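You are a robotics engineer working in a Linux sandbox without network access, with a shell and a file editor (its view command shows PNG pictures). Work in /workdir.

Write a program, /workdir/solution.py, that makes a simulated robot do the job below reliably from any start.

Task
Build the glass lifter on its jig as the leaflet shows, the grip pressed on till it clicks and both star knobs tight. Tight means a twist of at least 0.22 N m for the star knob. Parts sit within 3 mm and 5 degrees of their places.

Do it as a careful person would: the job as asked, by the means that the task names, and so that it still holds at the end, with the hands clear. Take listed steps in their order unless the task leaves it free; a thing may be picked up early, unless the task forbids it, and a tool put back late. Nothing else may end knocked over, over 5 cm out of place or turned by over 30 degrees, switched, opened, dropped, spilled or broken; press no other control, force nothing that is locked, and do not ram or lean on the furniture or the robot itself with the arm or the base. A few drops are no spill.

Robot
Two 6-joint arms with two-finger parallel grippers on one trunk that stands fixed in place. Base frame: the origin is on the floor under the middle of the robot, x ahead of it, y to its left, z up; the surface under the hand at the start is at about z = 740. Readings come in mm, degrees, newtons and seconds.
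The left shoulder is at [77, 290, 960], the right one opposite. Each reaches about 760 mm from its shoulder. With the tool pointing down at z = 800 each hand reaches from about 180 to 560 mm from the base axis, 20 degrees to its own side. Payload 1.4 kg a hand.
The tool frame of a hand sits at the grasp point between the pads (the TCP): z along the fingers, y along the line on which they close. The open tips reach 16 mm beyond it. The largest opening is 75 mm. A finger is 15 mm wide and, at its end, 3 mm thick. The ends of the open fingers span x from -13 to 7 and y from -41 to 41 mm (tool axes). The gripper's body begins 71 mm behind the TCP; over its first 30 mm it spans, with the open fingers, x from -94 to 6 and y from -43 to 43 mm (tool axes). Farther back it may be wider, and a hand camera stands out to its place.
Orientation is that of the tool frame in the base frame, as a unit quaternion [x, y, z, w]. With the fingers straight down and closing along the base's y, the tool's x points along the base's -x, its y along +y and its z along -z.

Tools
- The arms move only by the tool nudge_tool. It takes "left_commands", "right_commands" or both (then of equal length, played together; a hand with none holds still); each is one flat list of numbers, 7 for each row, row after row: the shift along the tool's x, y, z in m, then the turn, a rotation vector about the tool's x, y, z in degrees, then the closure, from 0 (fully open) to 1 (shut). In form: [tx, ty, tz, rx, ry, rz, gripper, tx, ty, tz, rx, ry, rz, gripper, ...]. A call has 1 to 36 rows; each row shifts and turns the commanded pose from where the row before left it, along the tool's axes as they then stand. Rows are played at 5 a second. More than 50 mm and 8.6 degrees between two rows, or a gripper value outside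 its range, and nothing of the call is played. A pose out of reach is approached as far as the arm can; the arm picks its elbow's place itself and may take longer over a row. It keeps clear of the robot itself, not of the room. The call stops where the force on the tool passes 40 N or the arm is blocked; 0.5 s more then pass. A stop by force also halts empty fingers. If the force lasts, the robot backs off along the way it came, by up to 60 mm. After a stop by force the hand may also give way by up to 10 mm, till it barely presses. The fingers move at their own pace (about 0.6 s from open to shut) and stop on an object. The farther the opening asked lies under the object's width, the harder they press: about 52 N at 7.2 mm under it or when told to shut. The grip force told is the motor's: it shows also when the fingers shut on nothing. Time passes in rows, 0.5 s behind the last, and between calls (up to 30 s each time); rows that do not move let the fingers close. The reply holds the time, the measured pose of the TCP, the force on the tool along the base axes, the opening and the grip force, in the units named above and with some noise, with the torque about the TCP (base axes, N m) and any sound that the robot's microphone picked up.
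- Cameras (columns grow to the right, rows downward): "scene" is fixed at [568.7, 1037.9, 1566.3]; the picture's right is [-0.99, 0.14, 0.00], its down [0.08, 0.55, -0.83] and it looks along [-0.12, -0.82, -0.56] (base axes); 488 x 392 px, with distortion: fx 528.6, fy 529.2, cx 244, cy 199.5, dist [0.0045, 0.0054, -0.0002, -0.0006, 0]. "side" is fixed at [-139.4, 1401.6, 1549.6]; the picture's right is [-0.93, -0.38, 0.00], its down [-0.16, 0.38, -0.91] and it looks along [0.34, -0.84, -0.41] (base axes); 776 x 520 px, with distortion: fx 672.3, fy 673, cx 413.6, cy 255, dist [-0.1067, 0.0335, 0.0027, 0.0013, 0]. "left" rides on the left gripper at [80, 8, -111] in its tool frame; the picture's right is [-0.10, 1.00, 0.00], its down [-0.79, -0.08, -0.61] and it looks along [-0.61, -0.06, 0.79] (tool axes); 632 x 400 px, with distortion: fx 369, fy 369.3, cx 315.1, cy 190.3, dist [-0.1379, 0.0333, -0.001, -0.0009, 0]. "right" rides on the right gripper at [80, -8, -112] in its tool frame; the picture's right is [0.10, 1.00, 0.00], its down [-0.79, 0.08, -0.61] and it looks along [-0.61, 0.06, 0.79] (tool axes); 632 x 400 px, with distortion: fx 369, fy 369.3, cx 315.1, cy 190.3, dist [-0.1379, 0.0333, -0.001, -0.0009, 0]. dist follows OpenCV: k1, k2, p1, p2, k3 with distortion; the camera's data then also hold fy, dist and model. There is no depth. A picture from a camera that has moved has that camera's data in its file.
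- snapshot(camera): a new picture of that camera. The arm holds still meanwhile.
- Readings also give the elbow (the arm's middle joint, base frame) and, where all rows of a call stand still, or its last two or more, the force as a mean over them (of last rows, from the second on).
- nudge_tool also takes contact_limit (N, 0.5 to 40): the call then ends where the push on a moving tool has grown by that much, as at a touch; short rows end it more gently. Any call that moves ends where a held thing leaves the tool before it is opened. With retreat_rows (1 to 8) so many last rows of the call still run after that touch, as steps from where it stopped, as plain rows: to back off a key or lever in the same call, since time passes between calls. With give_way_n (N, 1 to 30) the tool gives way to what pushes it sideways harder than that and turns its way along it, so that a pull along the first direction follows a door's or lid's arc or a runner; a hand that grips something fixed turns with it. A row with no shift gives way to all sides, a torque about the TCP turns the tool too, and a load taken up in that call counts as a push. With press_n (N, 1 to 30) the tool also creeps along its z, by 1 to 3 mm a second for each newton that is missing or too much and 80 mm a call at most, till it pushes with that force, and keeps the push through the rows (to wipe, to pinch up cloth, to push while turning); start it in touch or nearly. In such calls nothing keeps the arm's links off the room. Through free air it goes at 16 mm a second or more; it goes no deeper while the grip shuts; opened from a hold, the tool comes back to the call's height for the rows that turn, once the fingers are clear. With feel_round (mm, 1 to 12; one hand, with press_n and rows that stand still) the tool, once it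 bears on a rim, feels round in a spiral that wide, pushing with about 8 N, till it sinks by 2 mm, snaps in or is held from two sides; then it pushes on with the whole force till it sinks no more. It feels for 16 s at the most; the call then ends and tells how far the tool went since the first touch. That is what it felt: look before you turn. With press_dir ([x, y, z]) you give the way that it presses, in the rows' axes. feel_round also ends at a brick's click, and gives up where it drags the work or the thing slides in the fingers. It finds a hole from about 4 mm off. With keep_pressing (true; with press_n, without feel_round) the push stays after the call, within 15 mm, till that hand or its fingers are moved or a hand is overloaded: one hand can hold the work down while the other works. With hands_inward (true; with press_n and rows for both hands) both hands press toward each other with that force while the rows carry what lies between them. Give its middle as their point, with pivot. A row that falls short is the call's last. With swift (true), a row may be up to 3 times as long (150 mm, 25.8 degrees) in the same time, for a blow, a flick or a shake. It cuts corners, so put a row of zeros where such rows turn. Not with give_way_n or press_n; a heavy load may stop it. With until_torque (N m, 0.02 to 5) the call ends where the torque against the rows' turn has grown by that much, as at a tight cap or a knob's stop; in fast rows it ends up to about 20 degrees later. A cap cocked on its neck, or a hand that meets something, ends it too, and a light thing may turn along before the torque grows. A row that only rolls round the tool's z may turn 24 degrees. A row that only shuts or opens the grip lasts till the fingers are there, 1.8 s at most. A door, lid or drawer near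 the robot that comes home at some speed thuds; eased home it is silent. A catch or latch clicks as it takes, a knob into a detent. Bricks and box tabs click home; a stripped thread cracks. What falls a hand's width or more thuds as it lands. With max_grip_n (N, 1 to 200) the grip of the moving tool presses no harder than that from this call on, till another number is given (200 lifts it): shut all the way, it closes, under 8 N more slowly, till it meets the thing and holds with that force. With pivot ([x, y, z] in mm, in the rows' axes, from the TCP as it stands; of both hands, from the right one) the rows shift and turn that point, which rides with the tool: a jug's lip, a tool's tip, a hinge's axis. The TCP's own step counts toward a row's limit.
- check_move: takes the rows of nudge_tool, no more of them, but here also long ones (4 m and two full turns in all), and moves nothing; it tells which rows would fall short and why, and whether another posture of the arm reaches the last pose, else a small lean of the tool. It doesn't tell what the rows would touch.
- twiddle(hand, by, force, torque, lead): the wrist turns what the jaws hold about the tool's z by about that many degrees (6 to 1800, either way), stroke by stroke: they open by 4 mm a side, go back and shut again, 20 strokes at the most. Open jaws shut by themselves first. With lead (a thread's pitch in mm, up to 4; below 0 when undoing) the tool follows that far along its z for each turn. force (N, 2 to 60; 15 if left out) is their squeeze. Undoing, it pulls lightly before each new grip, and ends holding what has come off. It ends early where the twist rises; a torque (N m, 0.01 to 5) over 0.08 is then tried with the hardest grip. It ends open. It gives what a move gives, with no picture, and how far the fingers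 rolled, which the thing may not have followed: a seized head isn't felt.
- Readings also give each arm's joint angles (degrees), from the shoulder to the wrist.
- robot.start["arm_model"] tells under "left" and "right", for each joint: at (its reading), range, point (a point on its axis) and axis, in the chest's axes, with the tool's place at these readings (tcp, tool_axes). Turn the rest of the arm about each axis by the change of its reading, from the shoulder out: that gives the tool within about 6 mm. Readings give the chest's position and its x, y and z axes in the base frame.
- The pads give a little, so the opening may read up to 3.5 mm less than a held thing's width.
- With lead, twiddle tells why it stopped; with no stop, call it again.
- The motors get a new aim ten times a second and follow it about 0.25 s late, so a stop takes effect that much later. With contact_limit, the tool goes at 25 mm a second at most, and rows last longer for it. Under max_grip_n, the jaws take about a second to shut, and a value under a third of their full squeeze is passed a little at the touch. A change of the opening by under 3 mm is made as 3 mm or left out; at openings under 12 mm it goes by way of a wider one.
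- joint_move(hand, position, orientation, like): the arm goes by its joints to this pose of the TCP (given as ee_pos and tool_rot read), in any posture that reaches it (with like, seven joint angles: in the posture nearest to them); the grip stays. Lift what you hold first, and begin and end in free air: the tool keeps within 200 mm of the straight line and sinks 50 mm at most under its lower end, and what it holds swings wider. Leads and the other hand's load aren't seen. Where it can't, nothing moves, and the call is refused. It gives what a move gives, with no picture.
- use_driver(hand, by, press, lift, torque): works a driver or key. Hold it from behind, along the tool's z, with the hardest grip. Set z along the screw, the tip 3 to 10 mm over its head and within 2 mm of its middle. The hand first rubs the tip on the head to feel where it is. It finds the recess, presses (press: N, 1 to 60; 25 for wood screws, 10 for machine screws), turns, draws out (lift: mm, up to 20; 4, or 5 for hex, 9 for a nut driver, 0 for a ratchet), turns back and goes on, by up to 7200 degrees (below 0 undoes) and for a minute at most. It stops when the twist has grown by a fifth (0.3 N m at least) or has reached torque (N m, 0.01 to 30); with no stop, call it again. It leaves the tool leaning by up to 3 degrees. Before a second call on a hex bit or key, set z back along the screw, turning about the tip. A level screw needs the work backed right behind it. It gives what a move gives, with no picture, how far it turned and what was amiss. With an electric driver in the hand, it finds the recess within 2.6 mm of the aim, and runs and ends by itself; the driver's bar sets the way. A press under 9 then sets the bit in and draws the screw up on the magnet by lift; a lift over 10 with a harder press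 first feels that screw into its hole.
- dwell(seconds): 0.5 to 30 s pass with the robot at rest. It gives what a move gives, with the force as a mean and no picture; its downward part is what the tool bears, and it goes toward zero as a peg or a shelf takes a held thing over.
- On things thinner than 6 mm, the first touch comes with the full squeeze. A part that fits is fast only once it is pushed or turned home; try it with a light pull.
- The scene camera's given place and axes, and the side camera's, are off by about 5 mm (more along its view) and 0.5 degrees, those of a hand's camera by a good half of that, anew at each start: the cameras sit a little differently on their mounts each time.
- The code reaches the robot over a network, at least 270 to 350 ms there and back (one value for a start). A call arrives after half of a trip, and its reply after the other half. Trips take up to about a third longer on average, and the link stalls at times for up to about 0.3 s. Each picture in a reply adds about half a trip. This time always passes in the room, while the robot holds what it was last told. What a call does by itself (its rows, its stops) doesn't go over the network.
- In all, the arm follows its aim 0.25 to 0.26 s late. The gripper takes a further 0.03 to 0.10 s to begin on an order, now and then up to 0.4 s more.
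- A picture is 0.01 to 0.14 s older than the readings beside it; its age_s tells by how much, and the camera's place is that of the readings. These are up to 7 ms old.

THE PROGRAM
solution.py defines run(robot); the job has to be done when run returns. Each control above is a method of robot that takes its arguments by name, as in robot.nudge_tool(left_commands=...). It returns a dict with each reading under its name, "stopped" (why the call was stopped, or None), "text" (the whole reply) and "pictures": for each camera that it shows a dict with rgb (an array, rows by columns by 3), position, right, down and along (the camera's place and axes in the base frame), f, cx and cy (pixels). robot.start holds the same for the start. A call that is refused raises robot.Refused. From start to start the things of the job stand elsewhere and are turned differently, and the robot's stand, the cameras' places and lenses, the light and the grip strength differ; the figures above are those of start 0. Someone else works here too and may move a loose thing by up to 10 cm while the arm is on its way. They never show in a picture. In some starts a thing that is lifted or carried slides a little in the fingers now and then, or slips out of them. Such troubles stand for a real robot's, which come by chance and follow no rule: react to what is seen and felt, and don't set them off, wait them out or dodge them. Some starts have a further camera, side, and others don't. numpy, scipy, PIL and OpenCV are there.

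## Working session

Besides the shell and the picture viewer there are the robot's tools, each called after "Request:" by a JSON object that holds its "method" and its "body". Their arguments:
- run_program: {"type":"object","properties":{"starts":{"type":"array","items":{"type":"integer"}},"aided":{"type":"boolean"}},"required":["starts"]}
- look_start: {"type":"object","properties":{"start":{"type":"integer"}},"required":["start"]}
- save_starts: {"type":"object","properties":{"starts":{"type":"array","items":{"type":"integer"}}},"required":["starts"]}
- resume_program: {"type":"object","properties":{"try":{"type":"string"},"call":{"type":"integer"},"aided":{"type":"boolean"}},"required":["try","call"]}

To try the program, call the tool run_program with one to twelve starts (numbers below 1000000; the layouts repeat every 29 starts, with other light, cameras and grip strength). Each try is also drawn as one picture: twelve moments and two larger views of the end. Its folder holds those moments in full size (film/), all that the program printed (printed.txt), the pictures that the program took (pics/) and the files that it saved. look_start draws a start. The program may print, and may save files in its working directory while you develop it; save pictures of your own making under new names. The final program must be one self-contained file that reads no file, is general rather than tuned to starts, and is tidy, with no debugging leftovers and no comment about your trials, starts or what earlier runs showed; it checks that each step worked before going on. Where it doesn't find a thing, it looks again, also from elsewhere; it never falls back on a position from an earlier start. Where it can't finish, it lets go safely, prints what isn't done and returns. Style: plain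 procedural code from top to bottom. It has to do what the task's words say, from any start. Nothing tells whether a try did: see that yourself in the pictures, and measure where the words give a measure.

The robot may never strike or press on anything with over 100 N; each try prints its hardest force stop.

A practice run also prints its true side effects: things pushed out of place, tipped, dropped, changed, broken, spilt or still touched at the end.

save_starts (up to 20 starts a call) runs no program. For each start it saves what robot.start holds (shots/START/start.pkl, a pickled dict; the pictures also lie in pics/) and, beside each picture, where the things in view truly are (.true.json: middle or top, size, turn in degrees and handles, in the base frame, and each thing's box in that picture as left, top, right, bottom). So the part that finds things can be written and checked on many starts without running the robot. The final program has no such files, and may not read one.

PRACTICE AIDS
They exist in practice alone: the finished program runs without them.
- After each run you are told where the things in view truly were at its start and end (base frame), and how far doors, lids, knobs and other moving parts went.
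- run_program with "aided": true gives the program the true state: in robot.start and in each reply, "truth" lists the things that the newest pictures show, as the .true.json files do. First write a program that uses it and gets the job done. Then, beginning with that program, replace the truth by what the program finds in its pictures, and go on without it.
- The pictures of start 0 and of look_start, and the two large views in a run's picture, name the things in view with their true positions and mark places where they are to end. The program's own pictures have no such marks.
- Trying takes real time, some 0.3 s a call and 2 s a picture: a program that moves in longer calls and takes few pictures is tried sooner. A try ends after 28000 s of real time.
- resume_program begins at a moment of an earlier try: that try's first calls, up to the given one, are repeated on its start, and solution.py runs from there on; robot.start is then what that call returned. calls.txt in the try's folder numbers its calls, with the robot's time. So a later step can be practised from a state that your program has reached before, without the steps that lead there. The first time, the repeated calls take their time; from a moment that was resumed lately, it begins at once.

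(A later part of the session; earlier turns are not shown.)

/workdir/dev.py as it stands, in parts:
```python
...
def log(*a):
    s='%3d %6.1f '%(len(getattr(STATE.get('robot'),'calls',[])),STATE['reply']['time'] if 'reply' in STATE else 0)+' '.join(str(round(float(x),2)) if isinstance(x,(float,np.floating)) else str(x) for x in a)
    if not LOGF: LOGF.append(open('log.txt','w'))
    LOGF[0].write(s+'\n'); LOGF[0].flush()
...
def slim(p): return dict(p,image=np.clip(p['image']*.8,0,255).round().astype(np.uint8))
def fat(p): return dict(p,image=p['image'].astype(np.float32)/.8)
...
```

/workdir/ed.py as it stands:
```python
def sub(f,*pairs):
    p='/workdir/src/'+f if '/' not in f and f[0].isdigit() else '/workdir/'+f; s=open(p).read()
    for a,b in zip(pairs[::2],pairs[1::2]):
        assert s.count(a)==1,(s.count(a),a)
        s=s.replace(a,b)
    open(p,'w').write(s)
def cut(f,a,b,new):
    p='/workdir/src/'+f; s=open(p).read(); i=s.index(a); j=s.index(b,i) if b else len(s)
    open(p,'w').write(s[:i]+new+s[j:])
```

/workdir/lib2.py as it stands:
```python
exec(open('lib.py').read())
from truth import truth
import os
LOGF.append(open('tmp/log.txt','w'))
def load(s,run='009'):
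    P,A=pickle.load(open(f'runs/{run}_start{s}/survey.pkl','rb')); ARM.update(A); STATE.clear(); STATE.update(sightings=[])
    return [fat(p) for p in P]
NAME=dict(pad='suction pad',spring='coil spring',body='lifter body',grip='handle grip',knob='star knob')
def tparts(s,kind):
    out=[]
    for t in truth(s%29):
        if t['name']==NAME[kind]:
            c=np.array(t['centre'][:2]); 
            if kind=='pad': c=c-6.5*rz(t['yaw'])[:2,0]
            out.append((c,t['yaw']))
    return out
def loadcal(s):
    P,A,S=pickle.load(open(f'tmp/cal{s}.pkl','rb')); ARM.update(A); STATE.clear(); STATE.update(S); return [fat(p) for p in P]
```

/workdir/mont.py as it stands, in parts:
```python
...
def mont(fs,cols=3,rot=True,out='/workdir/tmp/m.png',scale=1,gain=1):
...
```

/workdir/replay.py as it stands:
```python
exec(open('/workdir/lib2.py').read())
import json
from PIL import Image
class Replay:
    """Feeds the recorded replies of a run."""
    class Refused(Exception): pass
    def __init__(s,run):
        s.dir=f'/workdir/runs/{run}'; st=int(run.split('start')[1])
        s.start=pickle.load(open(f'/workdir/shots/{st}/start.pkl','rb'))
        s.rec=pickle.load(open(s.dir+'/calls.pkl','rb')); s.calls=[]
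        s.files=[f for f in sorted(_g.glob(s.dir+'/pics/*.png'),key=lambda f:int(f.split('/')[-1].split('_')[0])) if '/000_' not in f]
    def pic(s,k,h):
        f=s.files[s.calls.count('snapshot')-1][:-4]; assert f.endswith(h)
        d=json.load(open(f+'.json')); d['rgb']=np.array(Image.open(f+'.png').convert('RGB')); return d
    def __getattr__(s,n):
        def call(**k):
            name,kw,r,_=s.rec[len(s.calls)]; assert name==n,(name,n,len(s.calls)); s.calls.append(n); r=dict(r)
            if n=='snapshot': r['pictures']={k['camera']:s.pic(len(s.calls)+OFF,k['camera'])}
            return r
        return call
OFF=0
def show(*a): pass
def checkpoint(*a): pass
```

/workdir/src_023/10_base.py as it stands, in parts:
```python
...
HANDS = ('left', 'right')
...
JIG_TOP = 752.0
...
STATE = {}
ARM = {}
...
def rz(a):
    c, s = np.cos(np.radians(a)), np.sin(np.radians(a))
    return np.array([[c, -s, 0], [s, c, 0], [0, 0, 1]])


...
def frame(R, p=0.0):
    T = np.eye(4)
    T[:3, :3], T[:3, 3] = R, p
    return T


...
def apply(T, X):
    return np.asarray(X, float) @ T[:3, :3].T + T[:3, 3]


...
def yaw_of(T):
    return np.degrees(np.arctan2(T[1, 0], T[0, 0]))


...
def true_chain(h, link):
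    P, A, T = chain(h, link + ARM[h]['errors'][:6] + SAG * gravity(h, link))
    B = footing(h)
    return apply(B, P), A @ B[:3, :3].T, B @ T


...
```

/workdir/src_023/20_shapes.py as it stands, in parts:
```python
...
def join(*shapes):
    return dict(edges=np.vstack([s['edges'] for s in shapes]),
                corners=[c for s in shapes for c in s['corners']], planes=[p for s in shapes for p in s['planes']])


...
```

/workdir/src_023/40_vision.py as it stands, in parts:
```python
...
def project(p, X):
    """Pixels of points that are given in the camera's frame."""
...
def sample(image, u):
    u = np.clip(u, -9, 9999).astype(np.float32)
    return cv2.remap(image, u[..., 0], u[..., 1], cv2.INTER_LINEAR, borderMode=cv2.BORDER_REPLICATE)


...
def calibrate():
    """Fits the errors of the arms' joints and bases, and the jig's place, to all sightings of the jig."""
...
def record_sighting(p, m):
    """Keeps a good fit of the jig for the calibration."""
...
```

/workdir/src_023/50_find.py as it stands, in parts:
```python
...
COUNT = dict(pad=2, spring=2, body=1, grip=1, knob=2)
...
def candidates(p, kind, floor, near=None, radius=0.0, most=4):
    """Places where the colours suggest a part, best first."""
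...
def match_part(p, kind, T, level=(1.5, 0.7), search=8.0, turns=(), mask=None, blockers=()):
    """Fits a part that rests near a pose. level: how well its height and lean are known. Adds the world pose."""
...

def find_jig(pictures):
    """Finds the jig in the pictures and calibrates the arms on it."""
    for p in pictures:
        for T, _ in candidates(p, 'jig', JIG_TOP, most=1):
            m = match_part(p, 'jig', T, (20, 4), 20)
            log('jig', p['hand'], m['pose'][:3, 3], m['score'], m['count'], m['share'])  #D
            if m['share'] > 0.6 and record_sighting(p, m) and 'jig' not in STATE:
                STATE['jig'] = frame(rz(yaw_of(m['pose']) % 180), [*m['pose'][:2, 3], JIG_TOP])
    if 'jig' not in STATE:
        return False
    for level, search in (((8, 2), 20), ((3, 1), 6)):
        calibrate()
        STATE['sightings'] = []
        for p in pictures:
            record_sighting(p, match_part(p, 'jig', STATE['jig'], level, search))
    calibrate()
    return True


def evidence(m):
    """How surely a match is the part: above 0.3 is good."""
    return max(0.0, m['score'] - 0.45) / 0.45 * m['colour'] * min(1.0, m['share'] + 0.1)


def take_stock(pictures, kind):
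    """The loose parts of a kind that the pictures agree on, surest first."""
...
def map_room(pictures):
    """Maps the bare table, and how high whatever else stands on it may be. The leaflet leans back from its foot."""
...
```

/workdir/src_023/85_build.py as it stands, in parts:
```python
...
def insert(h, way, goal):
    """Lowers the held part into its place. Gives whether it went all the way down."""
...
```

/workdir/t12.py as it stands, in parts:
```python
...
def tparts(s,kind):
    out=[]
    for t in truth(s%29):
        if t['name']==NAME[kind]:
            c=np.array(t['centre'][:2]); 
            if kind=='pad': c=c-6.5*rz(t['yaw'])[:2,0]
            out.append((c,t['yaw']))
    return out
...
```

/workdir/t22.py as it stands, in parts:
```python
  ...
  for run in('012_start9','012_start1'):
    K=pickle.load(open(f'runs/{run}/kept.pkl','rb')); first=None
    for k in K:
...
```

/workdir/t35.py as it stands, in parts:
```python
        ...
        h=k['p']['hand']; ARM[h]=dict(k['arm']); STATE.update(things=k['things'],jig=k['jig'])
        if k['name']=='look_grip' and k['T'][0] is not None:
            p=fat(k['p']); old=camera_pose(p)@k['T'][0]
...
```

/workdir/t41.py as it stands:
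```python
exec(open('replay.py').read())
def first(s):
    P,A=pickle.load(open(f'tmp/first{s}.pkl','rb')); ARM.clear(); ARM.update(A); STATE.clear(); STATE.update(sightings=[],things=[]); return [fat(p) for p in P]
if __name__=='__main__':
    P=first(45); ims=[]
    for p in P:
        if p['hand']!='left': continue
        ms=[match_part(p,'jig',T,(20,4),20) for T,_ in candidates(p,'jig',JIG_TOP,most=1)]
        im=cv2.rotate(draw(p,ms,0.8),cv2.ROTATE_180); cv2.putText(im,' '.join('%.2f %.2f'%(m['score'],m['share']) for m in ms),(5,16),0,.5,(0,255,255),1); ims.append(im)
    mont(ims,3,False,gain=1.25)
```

View /workdir/tmp/m.png

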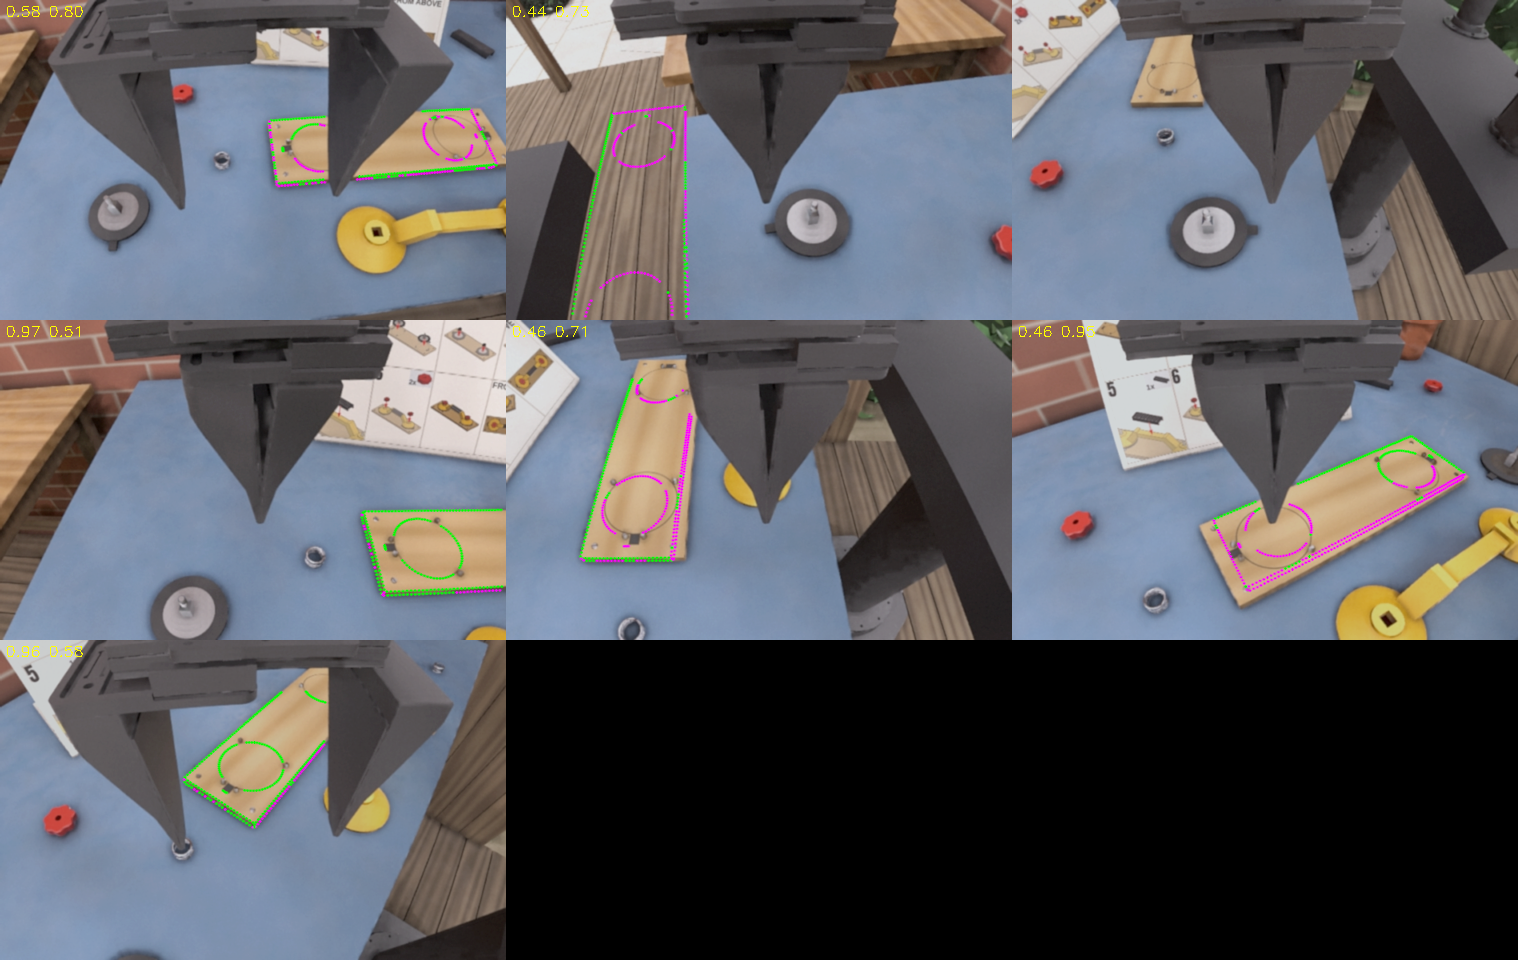

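```bash
cd /workdir && python - <<'EOF'
import sys; sys.path.insert(0,'/workdir')
from ed import *
cut('src/50_find.py','def find_jig(pictures):','def evidence(m):','''def find_jig(pictures):
    """Finds the jig in the pictures and calibrates the arms on it. Gives whether both hands have seen it well."""
    STATE['sightings'], firsts = [], []
    for p in pictures:
        tries = [match_part(p, 'jig', T, (20, 4), 20) for rise in (0, 20, -20)
                 for T, _ in candidates(p, 'jig', JIG_TOP + rise, most=1)]
        m = max(tries, key=lambda tried: tried['score'], default=None)
        if m and m['share'] > 0.45 and m['score'] + m['share'] > 1.35 and record_sighting(p, m):
            firsts.append(m)
        m and log('jig', p['hand'], m['pose'][:3, 3], m['score'], m['count'], m['share'])  #D
    if not firsts:
        return False
    pose = max(firsts, key=lambda m: m['count'])['pose']
    STATE['jig'] = frame(rz(yaw_of(pose) % 180), [*pose[:2, 3], JIG_TOP])
    for level, search in (((8, 2), 20), ((3, 1), 6)):
        calibrate()
        STATE['sightings'] = []
        for p in pictures:
            record_sighting(p, match_part(p, 'jig', STATE['jig'], level, search))
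    calibrate()
    return all(sum(sighting[0] == h for sighting in STATE['sightings']) > 1 for h in HANDS)


''')
EOF
grep -n "def cut" -A8 ed.py; cat > t42.py <<'EOF'
exec(open('t41.py').read().split("if __name__")[0])
for s in map(int,sys.argv[1:]):
    P=first(s); t=time.time(); ok=find_jig(P); t=time.time()-t
    res={h:[] for h in HANDS}
    for h,link,seen,_ in STATE['sightings']:
        res[h].append(np.linalg.norm((true_chain(h,link)[2]@ARM[h]['mount']@seen)[:3,3]-STATE['jig'][:3,3]))
    missing=[];err=[]
    for kind,count in COUNT.items():
        f=take_stock(P,kind); STATE['things']+=f[:count]
        tp=tparts(s,kind)
        err.append('%s %d:%s'%(kind[0],len(f),[int(min(np.hypot(*(c-x['pose'][:2,3])) for c,_ in tp)) for x in f[:count]]))
    map_room(P)
    print(s,ok,'%.0fs'%t,{h[0]:(len(v),round(float(np.max(v+[0])),1)) for h,v in res.items()},' '.join(err),flush=True)
    pickle.dump(([slim({k:v for k,v in p.items() if k!='colours'}) for p in P],ARM,STATE),open(f'tmp/cal{s}.pkl','wb'))
EOF
(OMP_NUM_THREADS=1 python t42.py 29 31 32 33 34 35 36 37 38 39 > tmp/a.txt 2>&1 &  OMP_NUM_THREADS=1 python t42.py 40 41 42 43 44 45 46 47 48 59 > tmp/b.txt 2>&1; wait); cat tmp/a.txt tmp/b.txt
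```

```text
7:def cut(f,a,b,new):
8-    p='/workdir/src/'+f; s=open(p).read(); i=s.index(a); j=s.index(b,i) if b else len(s)
9-    open(p,'w').write(s[:i]+new+s[j:])
29 True 5s {'l': (5, 2.3), 'r': (5, 2.7)} p 2:[8, 6] s 2:[8, 11] b 1:[6] g 1:[8] k 2:[9, 9]
31 True 5s {'l': (3, 1.3), 'r': (5, 2.4)} p 2:[4, 6] s 2:[6, 5] b 1:[4] g 1:[6] k 2:[7, 6]
32 True 6s {'l': (6, 3.3), 'r': (5, 2.8)} p 2:[5, 2] s 2:[4, 5] b 1:[1] g 1:[6] k 2:[2, 5]
33 True 5s {'l': (5, 2.7), 'r': (5, 2.9)} p 2:[16, 6] s 2:[9, 13] b 1:[8] g 1:[9] k 2:[9, 17]
34 True 5s {'l': (5, 3.2), 'r': (5, 1.6)} p 2:[2, 4] s 2:[7, 1] b 1:[3] g 1:[2] k 2:[0, 4]
35 True 5s {'l': (5, 3.0), 'r': (5, 2.5)} p 2:[6, 10] s 2:[7, 4] b 1:[6] g 1:[10] k 2:[8, 4]
36 True 5s {'l': (6, 2.3), 'r': (5, 3.1)} p 2:[12, 5] s 2:[8, 8] b 1:[5] g 1:[14] k 2:[6, 8]
37 True 6s {'l': (5, 3.2), 'r': (5, 1.6)} p 2:[9, 4] s 2:[12, 9] b 1:[4] g 1:[7] k 2:[9, 8]
38 True 4s {'l': (5, 3.3), 'r': (4, 1.1)} p 2:[11, 5] s 2:[8, 7] b 1:[3] g 1:[8] k 2:[8, 10]
39 True 5s {'l': (5, 3.9), 'r': (5, 2.0)} p 2:[5, 4] s 2:[6, 6] b 1:[6] g 1:[5] k 2:[6, 7]
40 True 5s {'l': (6, 2.9), 'r': (5, 3.0)} p 2:[18, 9] s 2:[18, 19] b 1:[10] g 1:[14] k 2:[23, 11]
41 True 4s {'l': (5, 3.0), 'r': (5, 2.0)} p 2:[7, 4] s 2:[7, 8] b 1:[5] g 1:[11] k 2:[11, 8]
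42 True 4s {'l': (4, 3.2), 'r': (5, 1.7)} p 2:[19, 6] s 2:[13, 16] b 1:[11] g 2:[22] k 2:[13, 25]
43 True 6s {'l': (5, 3.4), 'r': (5, 2.5)} p 2:[12, 8] s 2:[11, 9] b 1:[9] g 1:[12] k 2:[14, 9]
44 True 5s {'l': (5, 4.2), 'r': (5, 2.3)} p 2:[7, 9] s 2:[7, 9] b 1:[7] g 1:[9] k 2:[8, 10]
45 True 4s {'l': (0, 0.0), 'r': (5, 2.2)} p 3:[18, 17] s 4:[30, 18] b 2:[20] g 1:[24] k 2:[21, 47]
46 True 6s {'l': (6, 2.2), 'r': (5, 3.5)} p 2:[6, 14] s 2:[10, 9] b 1:[5] g 1:[18] k 2:[10, 9]
47 True 5s {'l': (5, 3.3), 'r': (5, 4.6)} p 2:[12, 14] s 2:[15, 19] b 1:[10] g 1:[23] k 2:[19, 18]
48 True 5s {'l': (6, 2.4), 'r': (5, 2.3)} p 2:[8, 12] s 2:[12, 8] b 1:[11] g 1:[9] k 2:[14, 11]
59 True 5s {'l': (5, 2.2), 'r': (4, 2.3)} p 2:[1, 3] s 2:[4, 3] b 1:[1] g 1:[3] k 3:[1, 4]Traceback (most recent call last):
  File "<stdin>", line 3, in <module>
  File "/workdir/ed.py", line 8, in cut
    p='/workdir/src/'+f; s=open(p).read(); i=s.index(a); j=s.index(b,i) if b else len(s)
                           ~~~~^^^
FileNotFoundError: [Errno 2] No such file or directory: '/workdir/src/src/50_find.py'
```

```bash
cd /workdir && cat ed.py | head -7; python - <<'EOF'
import sys; sys.path.insert(0,'/workdir')
from ed import *
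cut('50_find.py','def find_jig(pictures):','def evidence(m):','''def find_jig(pictures):
    """Finds the jig in the pictures and calibrates the arms on it. Gives whether both hands have seen it well."""
    STATE['sightings'], firsts = [], []
    for p in pictures:
        tries = [match_part(p, 'jig', T, (20, 4), 20) for rise in (0, 20, -20)
                 for T, _ in candidates(p, 'jig', JIG_TOP + rise, most=1)]
        m = max(tries, key=lambda tried: tried['score'], default=None)
        if m and m['share'] > 0.45 and m['score'] + m['share'] > 1.35 and record_sighting(p, m):
            firsts.append(m)
        m and log('jig', p['hand'], m['pose'][:3, 3], m['score'], m['count'], m['share'])  #D
    if not firsts:
        return False
    pose = max(firsts, key=lambda m: m['count'])['pose']
    STATE['jig'] = frame(rz(yaw_of(pose) % 180), [*pose[:2, 3], JIG_TOP])
    for level, search in (((8, 2), 20), ((3, 1), 6)):
        calibrate()
        STATE['sightings'] = []
        for p in pictures:
            record_sighting(p, match_part(p, 'jig', STATE['jig'], level, search))
    calibrate()
    return all(sum(sighting[0] == h for sighting in STATE['sightings']) > 1 for h in HANDS)


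''')
EOF
(OMP_NUM_THREADS=1 python t42.py 29 31 32 33 34 35 36 37 38 39 > tmp/a.txt 2>&1 &  OMP_NUM_THREADS=1 python t42.py 40 41 42 43 44 45 46 47 48 59 > tmp/b.txt 2>&1; wait); cat tmp/a.txt tmp/b.txt | cut -c1-130
```

```text
def sub(f,*pairs):
    p='/workdir/src/'+f if '/' not in f and f[0].isdigit() else '/workdir/'+f; s=open(p).read()
    for a,b in zip(pairs[::2],pairs[1::2]):
        assert s.count(a)==1,(s.count(a),a)
        s=s.replace(a,b)
    open(p,'w').write(s)
def cut(f,a,b,new):
29 True 11s {'l': (5, 2.3), 'r': (5, 2.7)} p 2:[8, 6] s 2:[8, 11] b 1:[6] g 1:[8] k 2:[9, 9]
31 True 9s {'l': (3, 1.3), 'r': (5, 2.4)} p 2:[4, 6] s 2:[6, 5] b 1:[4] g 1:[6] k 2:[7, 6]
32 True 9s {'l': (6, 3.3), 'r': (5, 2.8)} p 2:[5, 2] s 2:[4, 5] b 1:[1] g 1:[6] k 2:[2, 5]
33 True 10s {'l': (5, 2.7), 'r': (5, 2.9)} p 2:[16, 6] s 2:[9, 13] b 1:[8] g 1:[9] k 2:[9, 17]
34 True 9s {'l': (5, 3.2), 'r': (5, 1.6)} p 2:[2, 4] s 2:[7, 1] b 1:[3] g 1:[2] k 2:[0, 4]
35 True 10s {'l': (5, 3.0), 'r': (5, 2.5)} p 2:[6, 10] s 2:[7, 4] b 1:[6] g 1:[10] k 2:[8, 4]
36 True 9s {'l': (6, 2.3), 'r': (5, 3.1)} p 2:[12, 5] s 2:[8, 8] b 1:[5] g 1:[14] k 2:[6, 8]
37 True 9s {'l': (5, 3.2), 'r': (5, 1.6)} p 2:[9, 4] s 2:[12, 9] b 1:[4] g 1:[7] k 2:[9, 8]
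38 True 9s {'l': (5, 3.3), 'r': (4, 1.1)} p 2:[12, 5] s 2:[8, 7] b 1:[3] g 1:[8] k 2:[8, 10]
39 True 9s {'l': (5, 3.9), 'r': (5, 2.0)} p 2:[5, 4] s 2:[6, 6] b 1:[6] g 1:[5] k 2:[6, 7]
40 True 11s {'l': (6, 2.9), 'r': (5, 3.0)} p 2:[18, 9] s 2:[18, 19] b 1:[10] g 1:[14] k 2:[22, 11]
41 True 9s {'l': (5, 3.0), 'r': (5, 2.0)} p 2:[7, 4] s 2:[7, 8] b 1:[5] g 1:[11] k 2:[11, 8]
42 True 9s {'l': (4, 3.2), 'r': (5, 1.7)} p 2:[19, 6] s 2:[13, 16] b 1:[11] g 2:[22] k 2:[13, 25]
43 True 10s {'l': (5, 3.4), 'r': (5, 2.5)} p 2:[12, 8] s 2:[11, 9] b 1:[9] g 1:[12] k 2:[14, 9]
44 True 9s {'l': (5, 4.2), 'r': (5, 2.3)} p 2:[7, 9] s 2:[7, 9] b 1:[7] g 1:[8] k 2:[8, 10]
45 True 10s {'l': (6, 5.7), 'r': (5, 2.2)} p 2:[27, 19] s 2:[24, 17] b 1:[22] g 1:[25] k 2:[27, 21]
46 True 10s {'l': (6, 2.2), 'r': (5, 3.5)} p 2:[6, 14] s 2:[10, 9] b 1:[5] g 1:[18] k 2:[10, 9]
47 True 9s {'l': (5, 3.3), 'r': (5, 4.6)} p 2:[12, 14] s 2:[15, 19] b 1:[10] g 1:[23] k 2:[19, 18]
48 True 10s {'l': (6, 2.4), 'r': (5, 2.3)} p 2:[8, 12] s 2:[12, 8] b 1:[11] g 1:[9] k 2:[14, 11]
59 True 9s {'l': (5, 2.2), 'r': (4, 2.3)} p 2:[1, 3] s 2:[4, 3] b 1:[1] g 1:[3] k 3:[1, 4]
```

```bash
cd /workdir && cat > t43.py <<'EOF'
exec(open('replay.py').read())
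def patch(p,T,z=13.7,s=3):
    g=np.dstack(np.meshgrid(np.arange(-62,62,1/s),np.arange(-26,26,1/s)))
    u=project(p,apply(T,np.dstack([g,np.full(g.shape[:2],z)])))
    return sample(p['image'],u)
ims=[]
for run,sel in (('023_start36',lambda k:230<k['call']<420),('023_start31',lambda k:True),('023_start46',lambda k:True),('023_start48',lambda k:True)):
    K=pickle.load(open(f'runs/{run}/kept.pkl','rb')); n=0
    for k in K:
        if k['name'] in('look_grip','search') and k['T'][0] is not None and sel(k) and (k['name']!='search' or run[-2:]=='36'):
            n+=1
            if n>(16 if run[-2:]=='36' else 4): break
            im=np.clip(patch(fat(k['p']),k['T'][0])*1.7,0,255).astype(np.uint8)[...,::-1].copy()
            cv2.putText(im,'%s %d %s %d'%(run[-2:],k['call'],k['name'],np.linalg.norm(k['T'][0][:3,3])),(3,12),0,.4,(0,0,255),1); ims.append(im)
mont(ims,4,False,gain=1)
EOF
rm -f tmp/m.png; python t43.py && echo ok; grep -c nojig <(ls runs/023_start*/ ) ; for d in runs/023_start*; do echo -n "$(ls $d | grep -c nojig) "; done
```

```text
ok
30
0 0 0 0 0 0 0 30 0 0 0 0 
```

View /workdir/tmp/m.png

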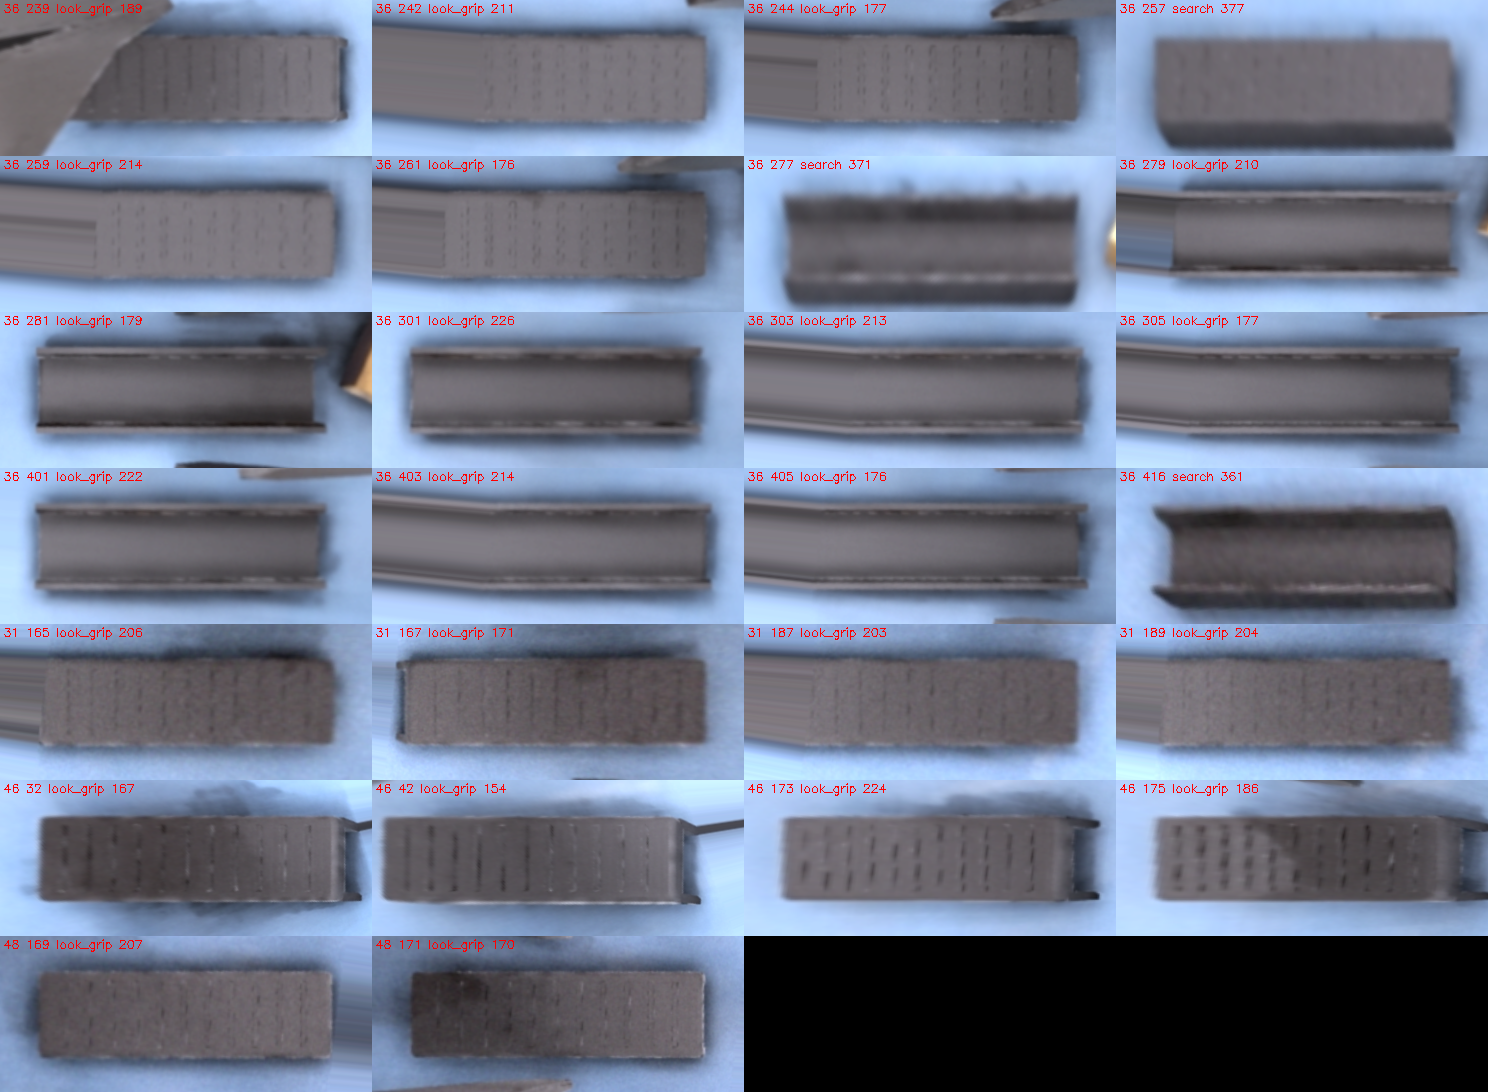

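```bash
cd /workdir && grep -H -E "## (slipped|found|awry)" runs/02[0-3]_*/log.txt | grep -v 023_start36 | sed 's/runs.//; s/.log.txt//; s/  */ /g' | cut -c1-130; ls runs/022_start29/*.jpg | tail -16 | xargs -n1 basename | tr '\n' ' '; ls runs/021_start12/*.jpg | tail -14 | xargs -n1 basename | tr '\n' ' ';  ls runs/022_start31/*.jpg | tail -18 | xargs -n1 basename | tr '\n' ' '; ls runs/02[12]_*/kept.pkl | wc -l
```

```text
022_start29:481 1067.4 ## slipped body 0.0 [504.26 -59.84 803.06] [505.85 -58.79 844.09]
022_start31:175 435.9 ## slipped spring 24.3 [396.27 -65.47 808.3 ] [396.27 -65.47 808.3 ]
022_start31:178 441.3 ## awry [ -0.42 0.09 9.58 0.53 -25.73 0.04] 0.84
022_start31:204 501.7 ## slipped spring 24.3 [401.27 -66.84 809.72] [401.27 -66.84 809.72]
022_start31:207 506.2 ## awry [ 3.42 2.01 9.28 -0.26 -25.84 -0.03] 0.85
022_start31:238 568.2 ## slipped spring 24.3 [400.01 -66.74 804.06] [400.01 -66.74 804.06]
022_start31:241 572.7 ## awry [ 3.56 -0.88 4.1 -0.59 -26.17 -0.12] 0.84
022_start35:193 501.6 ## slipped body 0.0 [ 319.05 -191.68 813.17] [ 332.35 -184.24 844.03]
022_start35:198 512.7 ## found [ 314.09 -190.62 739.44] 0.14
022_start40:123 318.2 ## slipped spring 24.7 [ 486.64 -189.34 829.15] [ 486.64 -189.34 829.15]
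022_start40:126 322.9 ## awry [-2.88 1.44 2.07 -0.37 14.94 0.36] 0.77
022_start40:132 340.8 ## found [ 452.58 -329.6 739.74] 0.25
023_start29:241 600.7 ## slipped knob 0.0 [ 476.58 -460.24 763.91] [ 476. -460.04 793.06]
023_start29:246 610.9 ## found [ 477.01 -460.95 740.61] 0.1
023_start31:137 364.3 ## slipped body 0.0 [ 252.98 -155.32 812.75] [ 319.47 -161.54 859.13]
023_start31:142 374.2 ## found [ 289.48 -147.28 740.75] 0.46
023_start31:178 461.8 ## slipped grip 28.1 [ 403.12 -190.39 844.6 ] [ 403.12 -190.39 844.6 ]
023_start31:181 466.1 ## awry [-1.06 0.17 7.14 -0.09 -0.09 -0.16] 0.99
023_start33:555 1306.5 ## slipped knob 39.6 [ 449.79 -137.88 848.76] [ 449.79 -137.88 848.76]
023_start33:558 1310.8 ## awry [ 0.48 0.46 10.62 2.31 -2.15 4.49] 0.87
v472_placed.jpg v474_look_body.jpg v476_look_body.jpg v482_slip.jpg v486_search.jpg v488_search.jpg v490_search.jpg v493_search.jpg v496_search.jpg v499_search.jpg v502_search.jpg v505_search.jpg v508_search.jpg v511_search.jpg v514_search.jpg v517_search.jpg v043_held.jpg v043_jig.jpg v059_search.jpg v061_search.jpg v063_search.jpg v065_search.jpg v068_search.jpg v071_search.jpg v074_search.jpg v077_search.jpg v079_search.jpg v082_search.jpg v085_search.jpg v087_search.jpg v234_held.jpg v234_jig.jpg v238_held.jpg v239_slip.jpg v241_awry.jpg v243_held.jpg v247_search.jpg v250_search.jpg v252_search.jpg v254_search.jpg v257_search.jpg v260_search.jpg v262_search.jpg v265_search.jpg v267_search.jpg v269_search.jpg v273_search.jpg v275_search.jpg 14
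```

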